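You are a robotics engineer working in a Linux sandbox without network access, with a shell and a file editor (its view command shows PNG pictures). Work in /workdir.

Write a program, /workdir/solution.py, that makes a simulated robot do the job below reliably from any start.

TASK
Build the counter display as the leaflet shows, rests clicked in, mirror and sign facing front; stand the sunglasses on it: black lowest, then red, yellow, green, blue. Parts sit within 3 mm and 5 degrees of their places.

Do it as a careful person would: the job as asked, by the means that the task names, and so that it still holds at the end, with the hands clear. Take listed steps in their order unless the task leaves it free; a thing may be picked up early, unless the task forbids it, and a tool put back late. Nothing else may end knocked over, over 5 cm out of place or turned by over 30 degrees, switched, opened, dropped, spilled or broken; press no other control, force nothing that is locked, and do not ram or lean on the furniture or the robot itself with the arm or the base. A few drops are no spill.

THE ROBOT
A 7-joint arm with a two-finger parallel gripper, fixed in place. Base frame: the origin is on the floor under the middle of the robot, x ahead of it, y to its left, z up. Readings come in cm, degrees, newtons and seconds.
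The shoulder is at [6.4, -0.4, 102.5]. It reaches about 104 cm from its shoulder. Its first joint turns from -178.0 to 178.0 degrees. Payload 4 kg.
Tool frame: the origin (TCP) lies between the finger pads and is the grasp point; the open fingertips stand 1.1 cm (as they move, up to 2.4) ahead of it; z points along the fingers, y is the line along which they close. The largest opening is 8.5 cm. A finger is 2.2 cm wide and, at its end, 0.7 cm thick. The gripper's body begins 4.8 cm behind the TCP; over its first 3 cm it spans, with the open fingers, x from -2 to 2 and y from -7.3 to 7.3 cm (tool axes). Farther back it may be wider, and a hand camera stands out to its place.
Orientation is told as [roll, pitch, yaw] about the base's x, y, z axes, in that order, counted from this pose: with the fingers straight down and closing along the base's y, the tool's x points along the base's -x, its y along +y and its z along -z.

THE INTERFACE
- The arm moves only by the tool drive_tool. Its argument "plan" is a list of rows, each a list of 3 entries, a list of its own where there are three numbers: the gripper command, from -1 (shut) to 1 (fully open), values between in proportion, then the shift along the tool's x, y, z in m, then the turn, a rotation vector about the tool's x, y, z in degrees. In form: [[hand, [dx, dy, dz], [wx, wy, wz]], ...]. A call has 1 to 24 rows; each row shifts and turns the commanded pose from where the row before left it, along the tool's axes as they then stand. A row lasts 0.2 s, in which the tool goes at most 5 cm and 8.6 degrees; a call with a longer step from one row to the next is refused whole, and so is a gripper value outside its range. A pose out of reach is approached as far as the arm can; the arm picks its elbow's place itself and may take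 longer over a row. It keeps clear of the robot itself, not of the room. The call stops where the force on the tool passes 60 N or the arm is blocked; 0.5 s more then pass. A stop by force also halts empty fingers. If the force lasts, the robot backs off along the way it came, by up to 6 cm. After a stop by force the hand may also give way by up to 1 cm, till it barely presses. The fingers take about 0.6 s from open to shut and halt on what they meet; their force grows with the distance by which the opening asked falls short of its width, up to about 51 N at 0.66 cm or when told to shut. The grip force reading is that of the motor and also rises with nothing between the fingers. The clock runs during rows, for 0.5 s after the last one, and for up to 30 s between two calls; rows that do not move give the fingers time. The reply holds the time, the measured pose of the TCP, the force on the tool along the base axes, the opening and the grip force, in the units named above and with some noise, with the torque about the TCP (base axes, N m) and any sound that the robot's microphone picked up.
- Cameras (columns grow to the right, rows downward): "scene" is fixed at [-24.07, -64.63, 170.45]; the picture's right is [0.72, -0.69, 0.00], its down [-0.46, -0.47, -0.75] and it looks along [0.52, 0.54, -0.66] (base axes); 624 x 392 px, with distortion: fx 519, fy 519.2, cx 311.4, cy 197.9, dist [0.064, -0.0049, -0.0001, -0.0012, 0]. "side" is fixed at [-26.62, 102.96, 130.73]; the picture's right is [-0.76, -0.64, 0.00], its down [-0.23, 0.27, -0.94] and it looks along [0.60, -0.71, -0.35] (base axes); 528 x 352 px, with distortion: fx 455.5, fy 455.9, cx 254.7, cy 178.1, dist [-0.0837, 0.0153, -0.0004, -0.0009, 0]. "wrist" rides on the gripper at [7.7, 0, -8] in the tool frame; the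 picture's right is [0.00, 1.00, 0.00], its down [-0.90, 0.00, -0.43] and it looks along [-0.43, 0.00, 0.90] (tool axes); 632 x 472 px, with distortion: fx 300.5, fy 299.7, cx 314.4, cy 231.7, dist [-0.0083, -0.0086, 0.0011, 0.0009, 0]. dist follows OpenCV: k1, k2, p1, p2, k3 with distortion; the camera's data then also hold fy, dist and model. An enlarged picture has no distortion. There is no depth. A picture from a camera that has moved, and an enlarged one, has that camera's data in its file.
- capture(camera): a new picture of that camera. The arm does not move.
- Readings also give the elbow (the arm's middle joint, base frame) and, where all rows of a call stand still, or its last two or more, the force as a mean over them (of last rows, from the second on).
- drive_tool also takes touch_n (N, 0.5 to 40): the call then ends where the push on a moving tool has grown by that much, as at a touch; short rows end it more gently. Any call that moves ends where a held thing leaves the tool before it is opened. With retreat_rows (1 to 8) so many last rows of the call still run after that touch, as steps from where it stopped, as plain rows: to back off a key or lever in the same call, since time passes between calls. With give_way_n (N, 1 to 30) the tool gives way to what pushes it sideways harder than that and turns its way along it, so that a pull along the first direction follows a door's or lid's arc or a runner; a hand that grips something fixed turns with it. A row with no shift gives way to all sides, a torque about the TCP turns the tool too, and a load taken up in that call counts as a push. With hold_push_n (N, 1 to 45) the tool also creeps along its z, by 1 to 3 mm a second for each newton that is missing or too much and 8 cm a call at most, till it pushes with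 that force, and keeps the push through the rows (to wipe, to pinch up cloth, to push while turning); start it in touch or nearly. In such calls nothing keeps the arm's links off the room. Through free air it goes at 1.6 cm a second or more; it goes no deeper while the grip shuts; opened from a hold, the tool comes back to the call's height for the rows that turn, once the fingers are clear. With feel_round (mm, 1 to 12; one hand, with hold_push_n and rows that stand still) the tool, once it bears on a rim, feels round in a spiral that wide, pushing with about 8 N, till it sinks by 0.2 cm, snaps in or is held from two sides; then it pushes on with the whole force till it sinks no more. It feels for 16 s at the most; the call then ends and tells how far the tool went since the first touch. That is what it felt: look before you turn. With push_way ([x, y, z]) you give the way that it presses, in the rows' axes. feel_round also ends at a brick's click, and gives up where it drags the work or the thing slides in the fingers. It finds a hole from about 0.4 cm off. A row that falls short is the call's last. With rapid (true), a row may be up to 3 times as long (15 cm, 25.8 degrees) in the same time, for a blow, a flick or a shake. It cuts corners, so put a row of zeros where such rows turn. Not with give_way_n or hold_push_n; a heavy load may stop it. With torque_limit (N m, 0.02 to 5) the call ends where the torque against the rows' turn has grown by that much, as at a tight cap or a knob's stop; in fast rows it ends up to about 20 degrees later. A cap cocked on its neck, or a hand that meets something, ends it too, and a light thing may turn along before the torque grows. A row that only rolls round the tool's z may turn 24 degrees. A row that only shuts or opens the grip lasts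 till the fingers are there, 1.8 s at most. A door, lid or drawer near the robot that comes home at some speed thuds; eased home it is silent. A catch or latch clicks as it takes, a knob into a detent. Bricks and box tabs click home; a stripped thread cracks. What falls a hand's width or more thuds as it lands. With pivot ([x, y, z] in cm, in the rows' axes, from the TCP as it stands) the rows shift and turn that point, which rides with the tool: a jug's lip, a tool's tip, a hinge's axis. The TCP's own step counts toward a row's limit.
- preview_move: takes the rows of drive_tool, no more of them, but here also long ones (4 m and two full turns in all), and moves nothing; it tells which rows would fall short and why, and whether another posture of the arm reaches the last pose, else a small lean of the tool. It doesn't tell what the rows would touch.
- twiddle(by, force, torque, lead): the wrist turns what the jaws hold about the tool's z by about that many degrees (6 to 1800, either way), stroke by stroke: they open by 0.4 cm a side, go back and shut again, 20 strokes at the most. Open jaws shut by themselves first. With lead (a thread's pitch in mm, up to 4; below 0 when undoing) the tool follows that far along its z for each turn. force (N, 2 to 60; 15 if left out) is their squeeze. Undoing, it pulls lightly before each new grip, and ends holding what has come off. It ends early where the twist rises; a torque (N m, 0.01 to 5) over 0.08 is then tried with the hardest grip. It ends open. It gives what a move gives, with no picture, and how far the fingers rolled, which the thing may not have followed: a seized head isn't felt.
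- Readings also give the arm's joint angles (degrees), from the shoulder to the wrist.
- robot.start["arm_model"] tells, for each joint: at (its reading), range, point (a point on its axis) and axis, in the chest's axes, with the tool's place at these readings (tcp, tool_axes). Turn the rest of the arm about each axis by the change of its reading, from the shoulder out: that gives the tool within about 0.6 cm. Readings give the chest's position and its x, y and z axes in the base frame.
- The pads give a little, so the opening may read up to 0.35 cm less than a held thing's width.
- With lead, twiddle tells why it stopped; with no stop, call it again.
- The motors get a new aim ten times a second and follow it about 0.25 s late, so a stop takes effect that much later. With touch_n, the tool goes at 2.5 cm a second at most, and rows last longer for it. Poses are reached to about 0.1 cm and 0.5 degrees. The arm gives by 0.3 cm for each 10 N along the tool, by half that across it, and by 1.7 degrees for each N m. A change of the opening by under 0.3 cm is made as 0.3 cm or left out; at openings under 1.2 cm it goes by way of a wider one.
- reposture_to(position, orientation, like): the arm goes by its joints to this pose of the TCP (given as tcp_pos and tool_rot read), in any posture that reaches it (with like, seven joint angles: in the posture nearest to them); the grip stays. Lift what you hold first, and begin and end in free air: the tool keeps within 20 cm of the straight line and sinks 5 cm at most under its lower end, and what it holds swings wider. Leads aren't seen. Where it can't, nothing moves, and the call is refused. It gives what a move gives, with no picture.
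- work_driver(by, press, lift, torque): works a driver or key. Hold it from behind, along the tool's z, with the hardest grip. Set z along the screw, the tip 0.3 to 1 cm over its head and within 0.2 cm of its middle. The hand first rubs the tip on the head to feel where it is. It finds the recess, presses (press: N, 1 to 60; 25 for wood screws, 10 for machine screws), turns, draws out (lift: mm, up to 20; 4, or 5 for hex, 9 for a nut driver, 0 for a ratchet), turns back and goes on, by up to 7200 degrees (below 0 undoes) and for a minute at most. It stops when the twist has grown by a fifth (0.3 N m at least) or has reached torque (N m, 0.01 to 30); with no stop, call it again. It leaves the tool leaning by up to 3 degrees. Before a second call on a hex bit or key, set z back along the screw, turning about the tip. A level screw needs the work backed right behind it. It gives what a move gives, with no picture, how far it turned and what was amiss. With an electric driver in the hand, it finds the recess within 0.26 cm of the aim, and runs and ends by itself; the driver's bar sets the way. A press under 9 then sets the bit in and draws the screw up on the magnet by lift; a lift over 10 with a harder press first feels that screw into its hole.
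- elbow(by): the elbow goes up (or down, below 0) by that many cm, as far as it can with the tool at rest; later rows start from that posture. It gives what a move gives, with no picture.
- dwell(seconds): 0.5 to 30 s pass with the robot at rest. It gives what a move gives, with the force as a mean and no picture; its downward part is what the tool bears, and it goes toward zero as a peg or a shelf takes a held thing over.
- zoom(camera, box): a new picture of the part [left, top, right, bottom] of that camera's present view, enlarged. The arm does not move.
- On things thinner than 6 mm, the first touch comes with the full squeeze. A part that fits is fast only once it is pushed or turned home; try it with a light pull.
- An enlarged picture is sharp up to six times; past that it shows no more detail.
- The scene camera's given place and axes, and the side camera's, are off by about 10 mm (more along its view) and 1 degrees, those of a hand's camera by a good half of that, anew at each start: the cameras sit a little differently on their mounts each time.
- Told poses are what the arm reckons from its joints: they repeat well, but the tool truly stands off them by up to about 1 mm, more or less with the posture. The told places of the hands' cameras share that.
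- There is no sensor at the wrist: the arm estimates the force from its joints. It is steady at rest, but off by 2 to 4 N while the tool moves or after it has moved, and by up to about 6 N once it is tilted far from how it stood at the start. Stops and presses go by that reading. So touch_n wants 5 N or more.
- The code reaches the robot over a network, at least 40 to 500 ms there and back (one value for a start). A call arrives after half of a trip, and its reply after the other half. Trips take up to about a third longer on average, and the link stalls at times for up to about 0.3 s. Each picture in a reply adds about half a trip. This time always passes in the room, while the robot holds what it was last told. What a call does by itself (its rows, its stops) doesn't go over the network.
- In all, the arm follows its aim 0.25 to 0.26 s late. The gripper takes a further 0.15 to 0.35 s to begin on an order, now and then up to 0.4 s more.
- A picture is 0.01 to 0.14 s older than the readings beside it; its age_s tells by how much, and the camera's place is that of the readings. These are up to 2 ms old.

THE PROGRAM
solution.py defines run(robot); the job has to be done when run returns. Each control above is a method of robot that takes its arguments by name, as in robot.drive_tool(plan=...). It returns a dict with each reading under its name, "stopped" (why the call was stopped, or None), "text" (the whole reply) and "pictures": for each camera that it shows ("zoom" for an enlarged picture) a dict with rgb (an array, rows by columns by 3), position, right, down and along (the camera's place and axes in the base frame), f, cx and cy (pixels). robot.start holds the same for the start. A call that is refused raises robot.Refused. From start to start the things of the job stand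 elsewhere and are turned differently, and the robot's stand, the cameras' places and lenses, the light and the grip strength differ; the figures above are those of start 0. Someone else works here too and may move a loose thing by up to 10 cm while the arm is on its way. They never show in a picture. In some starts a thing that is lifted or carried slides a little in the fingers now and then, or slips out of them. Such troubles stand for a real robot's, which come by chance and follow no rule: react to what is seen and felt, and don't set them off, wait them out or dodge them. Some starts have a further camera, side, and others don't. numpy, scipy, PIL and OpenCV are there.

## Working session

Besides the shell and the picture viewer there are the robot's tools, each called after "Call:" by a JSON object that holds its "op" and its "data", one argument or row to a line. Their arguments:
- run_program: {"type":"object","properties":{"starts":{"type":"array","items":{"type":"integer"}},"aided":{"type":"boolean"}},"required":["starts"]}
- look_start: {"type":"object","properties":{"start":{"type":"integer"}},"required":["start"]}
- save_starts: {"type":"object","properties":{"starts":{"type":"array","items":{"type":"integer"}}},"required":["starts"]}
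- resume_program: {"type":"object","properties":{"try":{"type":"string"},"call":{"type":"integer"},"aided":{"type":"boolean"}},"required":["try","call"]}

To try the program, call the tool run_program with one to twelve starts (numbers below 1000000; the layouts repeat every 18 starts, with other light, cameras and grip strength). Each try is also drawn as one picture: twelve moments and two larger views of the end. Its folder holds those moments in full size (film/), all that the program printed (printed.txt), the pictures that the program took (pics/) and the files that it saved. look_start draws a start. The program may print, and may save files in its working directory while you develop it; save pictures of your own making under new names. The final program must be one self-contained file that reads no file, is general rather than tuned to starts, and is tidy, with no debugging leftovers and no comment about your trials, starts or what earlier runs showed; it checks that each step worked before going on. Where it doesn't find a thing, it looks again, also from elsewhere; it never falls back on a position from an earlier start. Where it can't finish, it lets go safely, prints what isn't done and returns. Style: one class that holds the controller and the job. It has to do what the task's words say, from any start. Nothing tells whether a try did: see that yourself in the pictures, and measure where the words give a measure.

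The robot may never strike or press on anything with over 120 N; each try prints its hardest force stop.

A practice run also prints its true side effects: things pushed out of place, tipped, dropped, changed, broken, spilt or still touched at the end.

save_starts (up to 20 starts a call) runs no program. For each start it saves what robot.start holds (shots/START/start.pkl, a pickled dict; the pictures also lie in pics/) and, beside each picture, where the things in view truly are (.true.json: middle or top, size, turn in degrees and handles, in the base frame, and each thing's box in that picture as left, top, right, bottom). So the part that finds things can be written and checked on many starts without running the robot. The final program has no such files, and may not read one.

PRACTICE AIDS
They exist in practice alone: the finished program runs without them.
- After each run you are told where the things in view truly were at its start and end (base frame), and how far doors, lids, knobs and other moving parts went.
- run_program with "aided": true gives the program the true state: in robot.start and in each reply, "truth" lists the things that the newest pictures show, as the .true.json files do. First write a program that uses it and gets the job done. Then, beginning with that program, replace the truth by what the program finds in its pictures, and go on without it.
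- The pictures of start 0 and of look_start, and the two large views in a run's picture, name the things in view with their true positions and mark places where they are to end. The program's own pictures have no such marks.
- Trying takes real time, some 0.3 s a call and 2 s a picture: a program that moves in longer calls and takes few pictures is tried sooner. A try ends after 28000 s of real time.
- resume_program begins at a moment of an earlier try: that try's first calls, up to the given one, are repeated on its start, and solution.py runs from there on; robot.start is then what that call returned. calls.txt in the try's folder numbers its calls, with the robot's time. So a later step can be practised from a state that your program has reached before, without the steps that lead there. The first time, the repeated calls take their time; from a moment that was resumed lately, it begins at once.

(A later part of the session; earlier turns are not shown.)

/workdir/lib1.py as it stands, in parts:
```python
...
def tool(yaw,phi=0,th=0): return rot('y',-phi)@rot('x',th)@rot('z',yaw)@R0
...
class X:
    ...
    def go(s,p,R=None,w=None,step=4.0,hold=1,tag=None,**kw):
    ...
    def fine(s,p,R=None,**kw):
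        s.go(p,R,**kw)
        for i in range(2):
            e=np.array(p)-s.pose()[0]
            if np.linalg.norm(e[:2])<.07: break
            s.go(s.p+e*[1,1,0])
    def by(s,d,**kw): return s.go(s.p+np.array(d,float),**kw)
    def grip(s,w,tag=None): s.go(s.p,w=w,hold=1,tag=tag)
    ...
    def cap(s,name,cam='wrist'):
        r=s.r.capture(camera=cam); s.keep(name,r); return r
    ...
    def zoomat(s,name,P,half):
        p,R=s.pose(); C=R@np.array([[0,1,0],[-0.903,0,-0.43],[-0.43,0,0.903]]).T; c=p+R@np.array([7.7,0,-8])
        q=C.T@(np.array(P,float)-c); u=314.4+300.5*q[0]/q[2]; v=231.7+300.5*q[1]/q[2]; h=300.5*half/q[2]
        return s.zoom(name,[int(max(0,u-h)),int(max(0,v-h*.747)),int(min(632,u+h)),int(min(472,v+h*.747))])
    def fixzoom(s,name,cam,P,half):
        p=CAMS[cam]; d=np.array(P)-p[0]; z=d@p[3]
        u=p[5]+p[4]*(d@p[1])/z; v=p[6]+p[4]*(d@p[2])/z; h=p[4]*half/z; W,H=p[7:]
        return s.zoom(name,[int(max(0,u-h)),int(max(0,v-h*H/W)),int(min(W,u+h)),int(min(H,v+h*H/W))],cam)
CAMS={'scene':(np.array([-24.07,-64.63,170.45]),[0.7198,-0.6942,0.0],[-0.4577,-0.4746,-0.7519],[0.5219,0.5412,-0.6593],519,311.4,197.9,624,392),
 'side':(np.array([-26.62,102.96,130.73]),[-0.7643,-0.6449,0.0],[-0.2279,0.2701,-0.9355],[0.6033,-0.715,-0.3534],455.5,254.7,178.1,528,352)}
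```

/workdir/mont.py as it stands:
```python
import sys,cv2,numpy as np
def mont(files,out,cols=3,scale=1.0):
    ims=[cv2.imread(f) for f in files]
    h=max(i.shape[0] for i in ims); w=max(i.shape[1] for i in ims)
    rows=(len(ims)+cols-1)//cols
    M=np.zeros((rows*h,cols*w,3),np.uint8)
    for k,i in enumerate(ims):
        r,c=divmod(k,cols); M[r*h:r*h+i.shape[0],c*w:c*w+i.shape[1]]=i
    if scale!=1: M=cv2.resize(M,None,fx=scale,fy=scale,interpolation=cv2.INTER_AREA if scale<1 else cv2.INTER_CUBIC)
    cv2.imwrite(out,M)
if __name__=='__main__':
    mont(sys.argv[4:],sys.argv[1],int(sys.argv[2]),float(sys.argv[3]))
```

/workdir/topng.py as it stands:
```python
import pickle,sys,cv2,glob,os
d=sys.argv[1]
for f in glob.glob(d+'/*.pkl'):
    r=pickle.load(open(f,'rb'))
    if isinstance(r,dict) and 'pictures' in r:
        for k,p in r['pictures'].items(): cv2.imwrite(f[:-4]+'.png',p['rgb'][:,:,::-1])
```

Call:
{"op": "resume_program", "data": {
  "try": "runs/009_start0",
  "call": 95
}}

```text
start 0: the program ran to its end; ended at 311 s after 80 calls; force stops 0; side effects: none; picture: runs/010_start0/film.png
truly, at the start (base frame, cm): stepped side middle [50.1, 21.2, 84.3], turned -90.0 degrees; stepped side middle [50.1, -6.2, 84.3], turned -90.0 degrees; display shelf middle [34.8, 35.5, 75.6], turned -90.0 degrees; black display sunglasses middle [53.1, -17.7, 77.3], turned -90.0 degrees; display shelf middle [40.8, 35.5, 75.6], turned -90.0 degrees; red display sunglasses middle [35.1, -17.7, 77.3], turned -90.0 degrees; display shelf middle [46.8, 35.5, 75.6], turned -90.0 degrees; yellow display sunglasses middle [59.1, -17.7, 77.3], turned -90.0 degrees; display shelf middle [52.8, 35.5, 75.6], turned -90.0 degrees; green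 display sunglasses middle [41.1, -17.7, 77.3], turned -90.0 degrees; display shelf middle [58.8, 35.5, 75.6], turned -90.0 degrees; blue display sunglasses middle [47.1, -17.7, 77.3], turned -90.0 degrees; display mirror middle [64.8, -21.0, 80.5], turned -90.0 degrees; name sign middle [64.8, 35.5, 76.7], turned -90.0 degrees; nose rest middle [35.3, -30.5, 77.6], turned -90.0 degrees; nose rest middle [41.3, -30.5, 77.6], turned -90.0 degrees
truly, at the end (base frame, cm): stepped side middle [51.1, 15.7, 84.7], turned -90.0 degrees; stepped side middle [51.1, -0.7, 84.7], turned -90.0 degrees; display shelf middle [40.6, 7.6, 78.8], turned -90.0 degrees; black display sunglasses middle [53.2, -17.7, 77.3], turned -90.0 degrees; display shelf middle [45.4, 7.5, 81.6], turned -90.0 degrees; red display sunglasses middle [35.2, -17.7, 77.3], turned -90.0 degrees; display shelf middle [50.2, 7.5, 84.4], turned -90.0 degrees; yellow display sunglasses middle [59.2, -17.7, 77.3], turned -90.0 degrees; display shelf middle [55.0, 7.5, 87.2], turned -90.0 degrees; green display sunglasses middle [41.2, -17.7, 77.3], turned -90.0 degrees; display shelf middle [59.7, 7.6, 90.0], turned -90.0 degrees; blue display sunglasses middle [47.2, -17.7, 77.3], turned -90.0 degrees; display mirror middle [65.1, -21.0, 80.5], turned -90.0 degrees; name sign middle [64.8, 35.5, 76.7], turned -90.0 degrees; nose rest middle [40.5, 7.6, 80.8], turned -90.0 degrees; nose rest middle [45.3, 7.5, 83.6], turned -90.0 degrees
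1, 33, -16, 84, 10, 64, 74] []
in 91.90 [55.8, 7.47, 92.06] [-0.2, 0.0, -90.1] F [0.1, 0.7, 2.0] M [0.02, -0.16, 0.11] w 0.29 45.5 q [-1, 34, -16, 85, 10, 63, 73] ["stopped in row 11: the force on the tool changed by as much as was asked; the commanded pose now lies on the row's line, as far along as the tool got"]
press [55.85, 7.48, 92.03] [-0.1, 0.0, -90.1] F [-4.6, 0.1, 26.3] M [-0.02, 0.23, 0.12] w 0.29 45.2 q [-1, 34, -16, 85, 10, 62, 73] []
rel [55.84, 7.48, 92.07] [-0.2, 0.0, -90.1] F [0.1, -0.1, 0.8] M [0.22, -0.34, 0.11] w 1.59 0.1 q [-1, 34, -16, 85, 10, 63, 73] []
OFF [ 55.8   7.5 104. ] [56.02, 7.61, 104.05] [-0.2, 0.0, -90.1] F [1.8, -0.3, -1.1] M [-0.06, 0.08, -0.06] w 1.59 0.1 q [-1, 29, -17, 70, 8, 82, 75] []
OFF [ 60.15 -30.5   80.4 ] [60.1, -30.52, 81.35] [2.0, -0.2, -89.9] F [-8.1, 2.4, 15.3] M [0.04, -1.15, 0.33] w 1.59 0.1 q [-36, 54, -13, 65, 11, 60, 113] []
grip [60.18, -30.53, 81.18] [1.2, -0.3, -89.9] F [-5.7, 0.9, 11.6] M [0.12, -0.81, 0.26] w 0.29 45.7 q [-35, 55, -12, 64, 11, 61, 113] []
OFF [ 60.6   7.5 104. ] [60.83, 7.6, 103.86] [-0.3, 0.0, -90.1] F [0.6, -0.5, -0.2] M [0.04, -0.09, 0.01] w 0.29 45.6 q [0, 36, -16, 58, 9, 87, 76] []
OFF [60.6  7.5 95.9] [60.88, 7.54, 96.19] [-0.1, -0.1, -90.2] F [-0.3, -0.7, 8.9] M [0.03, 0.05, 0.05] w 0.29 45.4 q [-1, 38, -16, 69, 10, 74, 75] []
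OFF [60.32  7.46 95.9 ] [60.79, 7.53, 96.21] [0.4, 0.0, -90.2] F [3.2, -0.3, 8.2] M [0.04, -0.13, 0.04] w 0.29 45.6 q [-1, 38, -16, 70, 10, 73, 75] []
OFF [60.13  7.43 95.9 ] [60.4, 7.59, 95.87] [0.0, -0.1, -90.1] F [2.5, 1.2, 0.5] M [-0.15, -0.22, 0.05] w 0.29 45.5 q [-1, 38, -16, 71, 10, 73, 75] []
in 94.70 [60.4, 7.56, 95.66] [0.2, 0.0, -90.1] F [0.9, 0.3, 1.8] M [-0.05, -0.11, 0.07] w 0.29 46.4 q [-1, 38, -16, 71, 10, 72, 75] ["stopped in row 8: the force on the tool changed by as much as was asked; the commanded pose now lies on the row's line, as far along as the tool got"]
press [60.46, 7.62, 95.53] [0.4, -0.1, -90.1] F [0.0, -1.5, 21.1] M [0.03, 0.04, 0.04] w 0.29 45.6 q [-1, 38, -16, 71, 10, 72, 75] ['heard: snap']
rel [60.49, 7.56, 95.53] [0.3, -0.1, -90.1] F [0.8, -0.6, 0.2] M [0.12, -0.06, 0.08] w 1.59 0.0 q [-1, 38, -16, 71, 10, 72, 75] []
OFF [ 60.6   7.5 104. ] [60.84, 7.63, 103.89] [-0.4, -0.1, -90.0] F [0.4, 0.6, 0.0] M [-0.06, -0.01, 0.0] w 1.59 0.0 q [0, 36, -16, 58, 10, 87, 76] []
OFF [ 48.    7.5 110. ] [48.24, 7.68, 109.96] [-0.1, -0.1, -90.1] F [1.3, 0.0, 0.5] M [0.1, -0.02, -0.01] w 1.59 0.1 q [-3, 17, -19, 77, 6, 87, 75] []
```

```bash
cd /workdir; d=runs/010_start0; grep -E "^(in|press|grip)" $d/printed.txt | sed 's/"stopped in row.*got"/STOP/; s/ M \[[^]]*\]//' | head -12; tail -3 $d/calls.txt; python3 topng.py $d; python3 mont.py v/a.png 2 1.3 $d/{rest0,rest1,rests,sc}.png
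```

```text
grip [36.23, -30.57, 80.43] [0.1, 0.0, -90.0] F [-0.1, 0.9, 0.5] w 0.29 45.4 q [-49, 36, -5, 108, 5, 36, 131] []
in 83.50 [41.41, 7.52, 83.77] [-0.1, -0.1, -90.2] F [0.1, 0.2, 1.5] w 0.29 45.5 q [-2, 27, -18, 119, 14, 36, 64] [STOP]
press [41.46, 7.52, 83.62] [-0.1, -0.1, -90.1] F [-6.4, -2.0, 34.7] w 0.29 46.0 q [-2, 27, -18, 119, 14, 36, 64] ['heard: snap']
grip [42.19, -30.51, 80.37] [-0.1, -0.1, -90.2] F [-0.4, 0.8, 0.8] w 0.29 45.2 q [-43, 40, -5, 99, 5, 41, 126] []
in 86.30 [46.22, 7.5, 86.48] [-0.1, 0.0, -90.2] F [1.1, 0.5, 2.3] w 0.29 45.2 q [-3, 28, -18, 108, 12, 45, 68] [STOP]
press [46.23, 7.49, 86.36] [-0.1, -0.1, -90.1] F [-5.6, -0.8, 32.6] w 0.29 45.6 q [-2, 29, -18, 108, 12, 45, 68] ['heard: snap']
grip [48.2, -30.49, 80.4] [-0.2, 0.0, -90.1] F [-0.5, 0.2, 1.1] w 0.29 45.1 q [-41, 44, -9, 89, 9, 47, 119] []
in 89.10 [51.02, 7.49, 89.3] [-0.2, 0.0, -90.1] F [-0.3, 0.1, 2.5] w 0.29 45.5 q [-2, 31, -17, 97, 10, 54, 71] [STOP]
press [51.03, 7.51, 89.16] [0.0, 0.0, -90.1] F [-5.4, -0.9, 27.1] w 0.29 45.5 q [-2, 31, -17, 97, 10, 54, 71] ['heard: snap']
grip [54.16, -30.54, 80.37] [-0.2, 0.0, -90.1] F [-0.2, 1.1, 0.9] w 0.29 45.8 q [-38, 50, -11, 77, 10, 54, 115] []
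in 91.90 [55.8, 7.47, 92.06] [-0.2, 0.0, -90.1] F [0.1, 0.7, 2.0] w 0.29 45.5 q [-1, 34, -16, 85, 10, 63, 73] [STOP]
press [55.85, 7.48, 92.03] [-0.1, 0.0, -90.1] F [-4.6, 0.1, 26.3] w 0.29 45.2 q [-1, 34, -16, 85, 10, 62, 73] []
173 310.5 s drive_tool
174 310.6 s capture
175 310.7 s zoom
```

View /workdir/v/a.png

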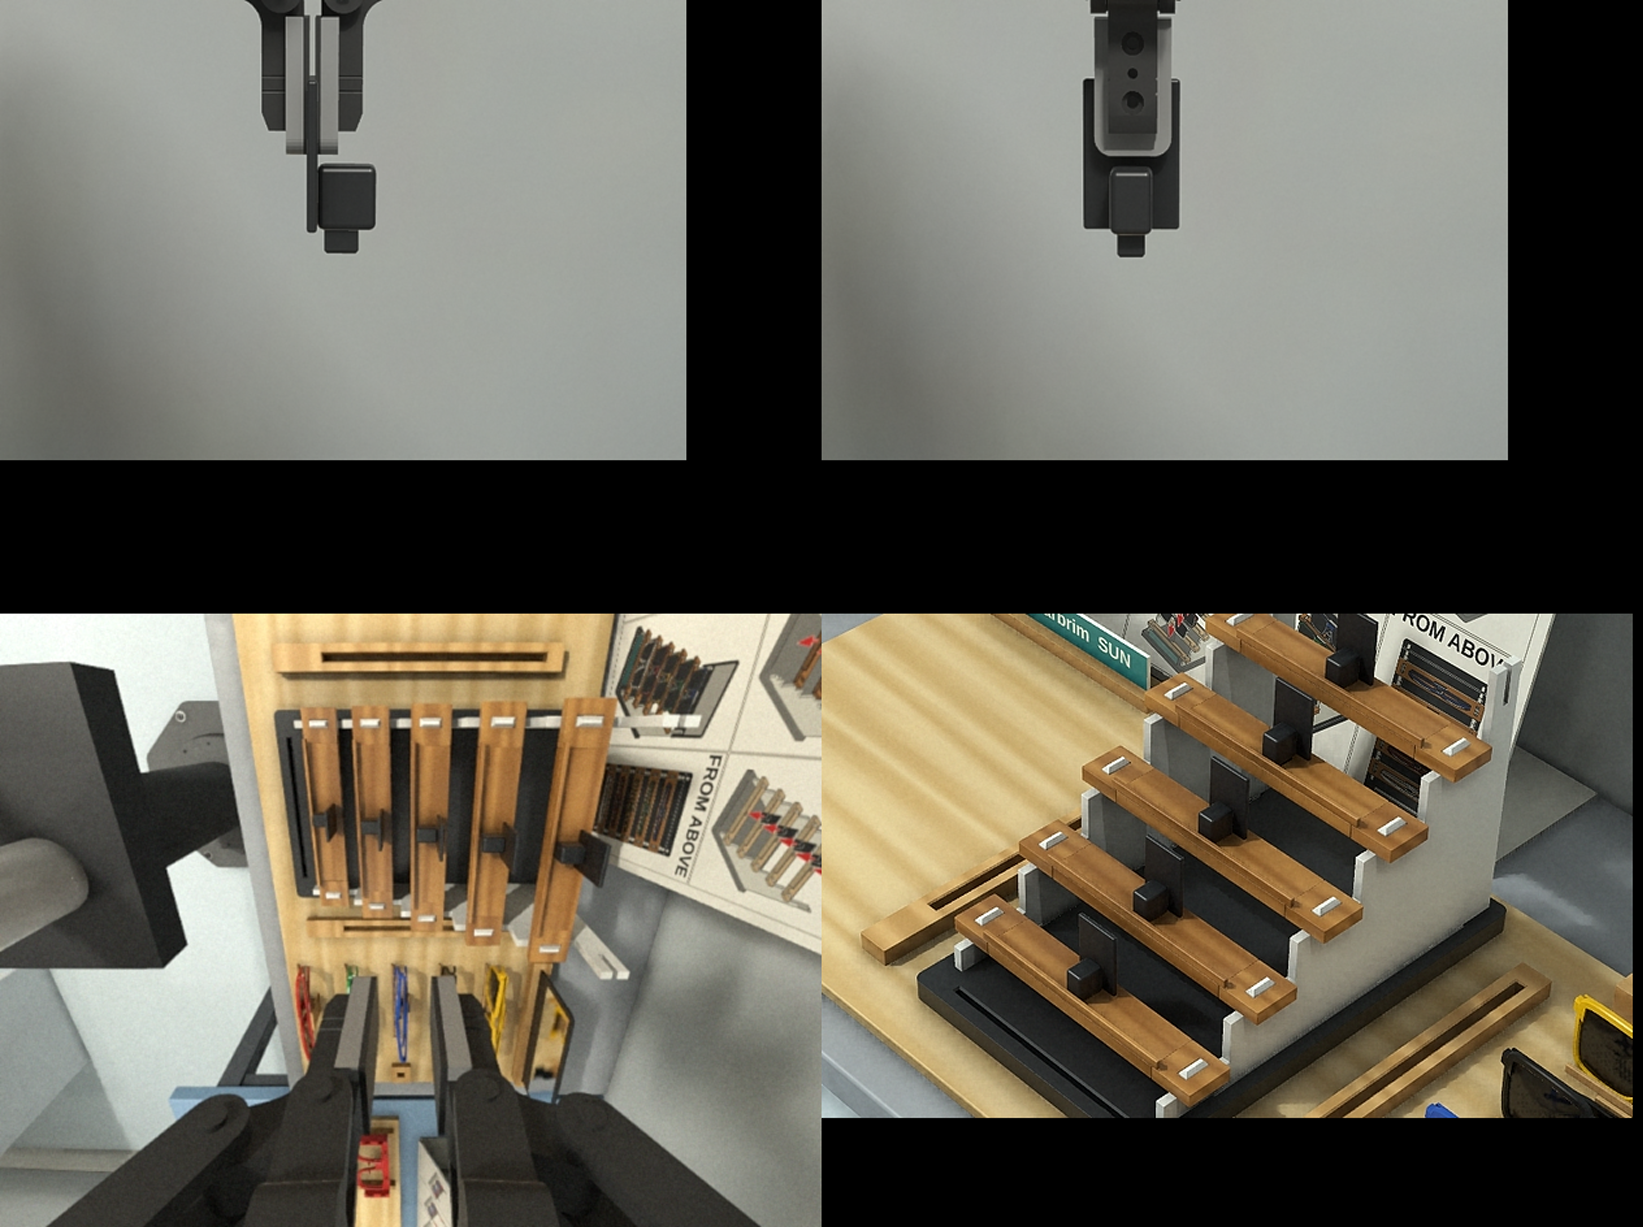

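```bash
cd /workdir
cat lib1.py > solution.py; cat >> solution.py <<'E'
def present(x,name,views,dz,half):
    c=CAMS['side'][0]; P=np.array([35.,30,127]); d=P-c; az=np.degrees(np.arctan2(d[1],d[0]))
    for i,a in enumerate(views):
        x.go(P,tool(az+a),hold=3); x.fixzoom('%s%d'%(name,i),'side',P-[0,0,dz],half)
def run(robot):
    x=X(robot)
    x.go([50,7.5,110],tool(-90))
    # sign
    phi=12; R=tool(-90,phi); u=-R[:,2]; piv=np.array([64.8,35.5-4,75.4]); T=piv+4.2*u
    x.go([55,31.5,104],R,w=1.6); x.go(T+6*u); x.zoomat('n0',[64.8,42,76],4)
    x.fine(T,step=1.5,tag='at'); x.grip(0,'grip')
    for i in range(4): x.go(x.p+.3*u,step=.1,tag='up')
    x.go(x.p+4*u,step=1.5); x.cap('n1'); x.zoomat('n2',[64.8,42,76],4)
    x.go([55,31.5,104]); R=tool(-90); x.go([36.9,3.5,104],R); x.fine([36.9,3.5,76.5+4.6+.4],step=3); x.cap('n3')
    x.by([0,0,-1.8],step=.15,touch_n=8,tag='in')
    x.grip(1.2,'rel'); x.by([0,0,10]); x.go([45,3.5,108])
    # mirror
    x.go([60,-18,104],w=2); x.go([64.9,-18,92]); x.fine([64.9,-18,85.5],step=1.5); x.grip(0,'grip'); x.by([0,0,4],step=1); x.cap('m0');  x.go([55,-18,112])
    present(x,'mir',[-90],5,16)
    x.go([55,10.5,112],R); x.fine([63.15,10.5,94+10.5+.5],step=3); x.cap('m1')
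    x.by([0,0,-1.5],step=.15,touch_n=8,tag='in');x.by([0,0,-3],step=.15,touch_n=8,tag='in')
    x.grip(1.5,'rel'); x.by([0,0,6]); x.go([50,0,112])
    # glasses
    for k,xs in enumerate([53.2,35.2,59.2,41.2]):
        R=tool(-90,-4); u=-R[:,2]; foot=np.array([xs-.17,-17.7+3.5,74.9]); T=foot+5.4*u
        x.go([xs,-14.2,104],R,w=2.6); x.go(T+5*u)
        if k==0: x.cap('g0')
        x.fine(T,step=1.5); x.grip(0,'grip'); x.go(T+5*u,step=1.5)
        if k==0: x.cap('g1')
        x.go([xs-2,-14.2,108])
        if k==1: present(x,'gl',[0,-90,-270],3,11)
        d=np.array([40.6+4.8*k+.1-xs,25.2,79+2.8*k-74.9])
        x.go([T[0]+d[0]-2,11,110],R); x.go(T+d+6*u); x.fine(T+d+2*u,step=1.5)
        x.go(T+d-.3*u,step=.2,touch_n=6,tag='in %.2f'%(T+d)[2]); x.grip(2.2,'rel'); x.go(x.p+7*u,step=1.5); x.go([x.p[0]-2,11,108])
    x.go([48,7.5,112]); x.cap('end')
    x.fixzoom('sc','scene',[50,7.5,86],24)
E
```

```text
(no output)
```

Call:
{"op": "resume_program", "data": {
  "try": "runs/010_start0",
  "call": 173
}}

```text
start 0: the program ran to its end; ended at 508 s after 123 calls; force stops 0; side effects: none; picture: runs/011_start0/film.png
truly, at the start (base frame, cm): stepped side middle [50.1, 21.2, 84.3], turned -90.0 degrees; stepped side middle [50.1, -6.2, 84.3], turned -90.0 degrees; display shelf middle [34.8, 35.5, 75.6], turned -90.0 degrees; black display sunglasses middle [53.1, -17.7, 77.3], turned -90.0 degrees; display shelf middle [40.8, 35.5, 75.6], turned -90.0 degrees; red display sunglasses middle [35.1, -17.7, 77.3], turned -90.0 degrees; display shelf middle [46.8, 35.5, 75.6], turned -90.0 degrees; yellow display sunglasses middle [59.1, -17.7, 77.3], turned -90.0 degrees; display shelf middle [52.8, 35.5, 75.6], turned -90.0 degrees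; green display sunglasses middle [41.1, -17.7, 77.3], turned -90.0 degrees; display shelf middle [58.8, 35.5, 75.6], turned -90.0 degrees; blue display sunglasses middle [47.1, -17.7, 77.3], turned -90.0 degrees; display mirror middle [64.8, -21.0, 80.5], turned -90.0 degrees; name sign middle [64.8, 35.5, 76.7], turned -90.0 degrees; nose rest middle [35.3, -30.5, 77.6], turned -90.0 degrees; nose rest middle [41.3, -30.5, 77.6], turned -90.0 degrees
truly, at the end (base frame, cm): stepped side middle [51.9, 15.7, 84.7], turned -90.0 degrees; stepped side middle [51.8, -0.7, 84.7], turned -90.0 degrees; display shelf middle [41.3, 7.6, 78.8], turned -90.0 degrees; black display sunglasses middle [53.3, -17.7, 77.3], turned -87.0 degrees; display shelf middle [46.1, 7.6, 81.6], turned -90.0 degrees; red display sunglasses middle [32.6, -17.2, 75.3], turned -90.0 degrees; display shelf middle [50.8, 7.5, 84.4], turned -90.0 degrees; yellow display sunglasses middle [57.2, -17.4, 75.8], turned -89.0 degrees; display shelf middle [55.7, 7.5, 87.2], turned -90.0 degrees; green display sunglasses middle [39.6, -17.1, 75.9], turned -99.0 degrees; display shelf middle [60.4, 7.5, 90.0], turned -90.0 degrees; blue display sunglasses middle [47.2, -17.7, 77.3], turned -90.0 degrees; display mirror middle [54.5, 7.7, 89.5], turned -90.0 degrees; name sign middle [64.6, 35.6, 76.7], turned -90.0 degrees; nose rest middle [41.2, 7.6, 80.8], turned -90.0 degrees; nose rest middle [46.0, 7.6, 83.6], turned -90.0 degrees
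 1.6, -90.0] F [-1.6, 1.7, 31.5] M [0.22, 0.61, 0.03] w 2.67 3.7 q [-9, 34, 19, 110, -17, 41, 129] []
OFF [ 39.07 -13.29  80.29] [41.04, -14.77, 81.13] [-2.1, 1.1, -89.9] F [-5.6, -8.0, 29.5] M [0.02, 0.62, 0.15] w 2.75 6.3 q [-9, 32, 19, 116, -17, 37, 130] []
OFF [ 39.44 -12.72  80.29] [41.57, -13.57, 80.02] [-1.7, 1.6, -89.9] F [-0.2, -0.3, 0.0] M [0.02, -0.17, 0.13] w 2.61 0.1 q [-9, 34, 18, 116, -18, 35, 130] []
grip [41.57, -13.58, 80.02] [-1.7, 1.6, -89.9] F [-0.2, -0.3, 0.0] M [0.02, -0.18, 0.11] w 0.0 41.1 q [-9, 34, 18, 116, -18, 35, 130] []
OFF [ 41.76 -14.2   85.27] [43.66, -15.1, 85.05] [-1.7, 1.6, -89.9] F [-0.9, 0.1, -0.1] M [0.01, -0.26, 0.06] w 0.0 41.3 q [-9, 30, 20, 109, -15, 46, 127] []
OFF [ 39.2 -14.2 108. ] [40.16, -15.83, 107.64] [-1.6, 1.6, -89.8] F [0.1, -0.1, 0.0] M [0.14, -0.01, 0.08] w 0.0 41.0 q [-6, 11, 24, 90, -5, 83, 121] []
OFF [ 53.31  11.   110.  ] [54.06, 9.4, 110.88] [-1.8, 1.6, -89.8] F [0.4, -0.4, -0.1] M [0.1, -0.14, 0.17] w 0.0 40.9 q [18, 26, 15, 62, -8, 95, 85] []
OFF [55.73 11.   98.77] [57.0, 9.62, 99.78] [-1.8, 1.7, -89.8] F [0.7, 0.6, 0.9] M [-0.09, 0.0, 0.06] w 0.0 41.3 q [18, 32, 15, 72, -10, 78, 87] []
OFF [55.45 11.   94.78] [57.0, 9.79, 96.67] [-1.1, 1.6, -89.8] F [1.0, -0.4, 14.7] M [-0.01, 0.01, 0.13] w 0.0 40.8 q [18, 33, 14, 77, -10, 72, 88] []
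OFF [53.89 12.21 94.78] [55.38, 10.97, 95.79] [-1.7, 1.6, -89.9] F [0.7, -0.3, 0.3] M [0.07, 0.01, 0.05] w 0.0 40.9 q [20, 32, 14, 80, -10, 70, 86] []
OFF [53.96 12.24 94.78] [55.44, 11.03, 95.77] [-1.7, 1.6, -89.8] F [0.4, -0.4, 0.3] M [0.05, -0.03, 0.07] w 0.0 41.1 q [20, 32, 14, 80, -10, 70, 86] []
in 92.79 [55.71, 10.77, 95.41] [-1.7, 1.6, -89.9] F [-0.6, -1.0, 2.1] M [0.12, -0.02, 0.16] w 0.0 41.0 q [19, 32, 14, 80, -10, 70, 86] ["stopped in row 5: the force on the tool changed by as much as was asked; the commanded pose now lies on the row's line, as far along as the tool got"]
rel [55.71, 10.77, 95.43] [-1.7, 1.6, -89.9] F [0.7, -1.0, 1.5] M [0.23, 0.02, 0.12] w 2.2 0.1 q [19, 32, 14, 80, -10, 70, 86] []
OFF [ 54.87  11.85 101.04] [55.88, 10.61, 102.37] [-1.7, 1.6, -89.9] F [0.6, -0.4, -0.1] M [0.14, 0.03, 0.07] w 2.2 0.1 q [19, 30, 14, 71, -9, 81, 85] []
OFF [ 52.87  11.   108.  ] [53.56, 9.55, 109.23] [-1.7, 1.7, -89.9] F [-0.4, -0.1, 0.5] M [0.02, -0.2, -0.03] w 2.2 0.0 q [18, 25, 14, 66, -8, 91, 85] []
OFF [ 48.    7.5 112. ] [48.56, 5.93, 112.91] [-1.7, 1.7, -89.9] F [0.6, -0.4, 1.2] M [0.12, -0.04, 0.08] w 2.2 0.1 q [16, 17, 14, 71, -6, 94, 87] []
```

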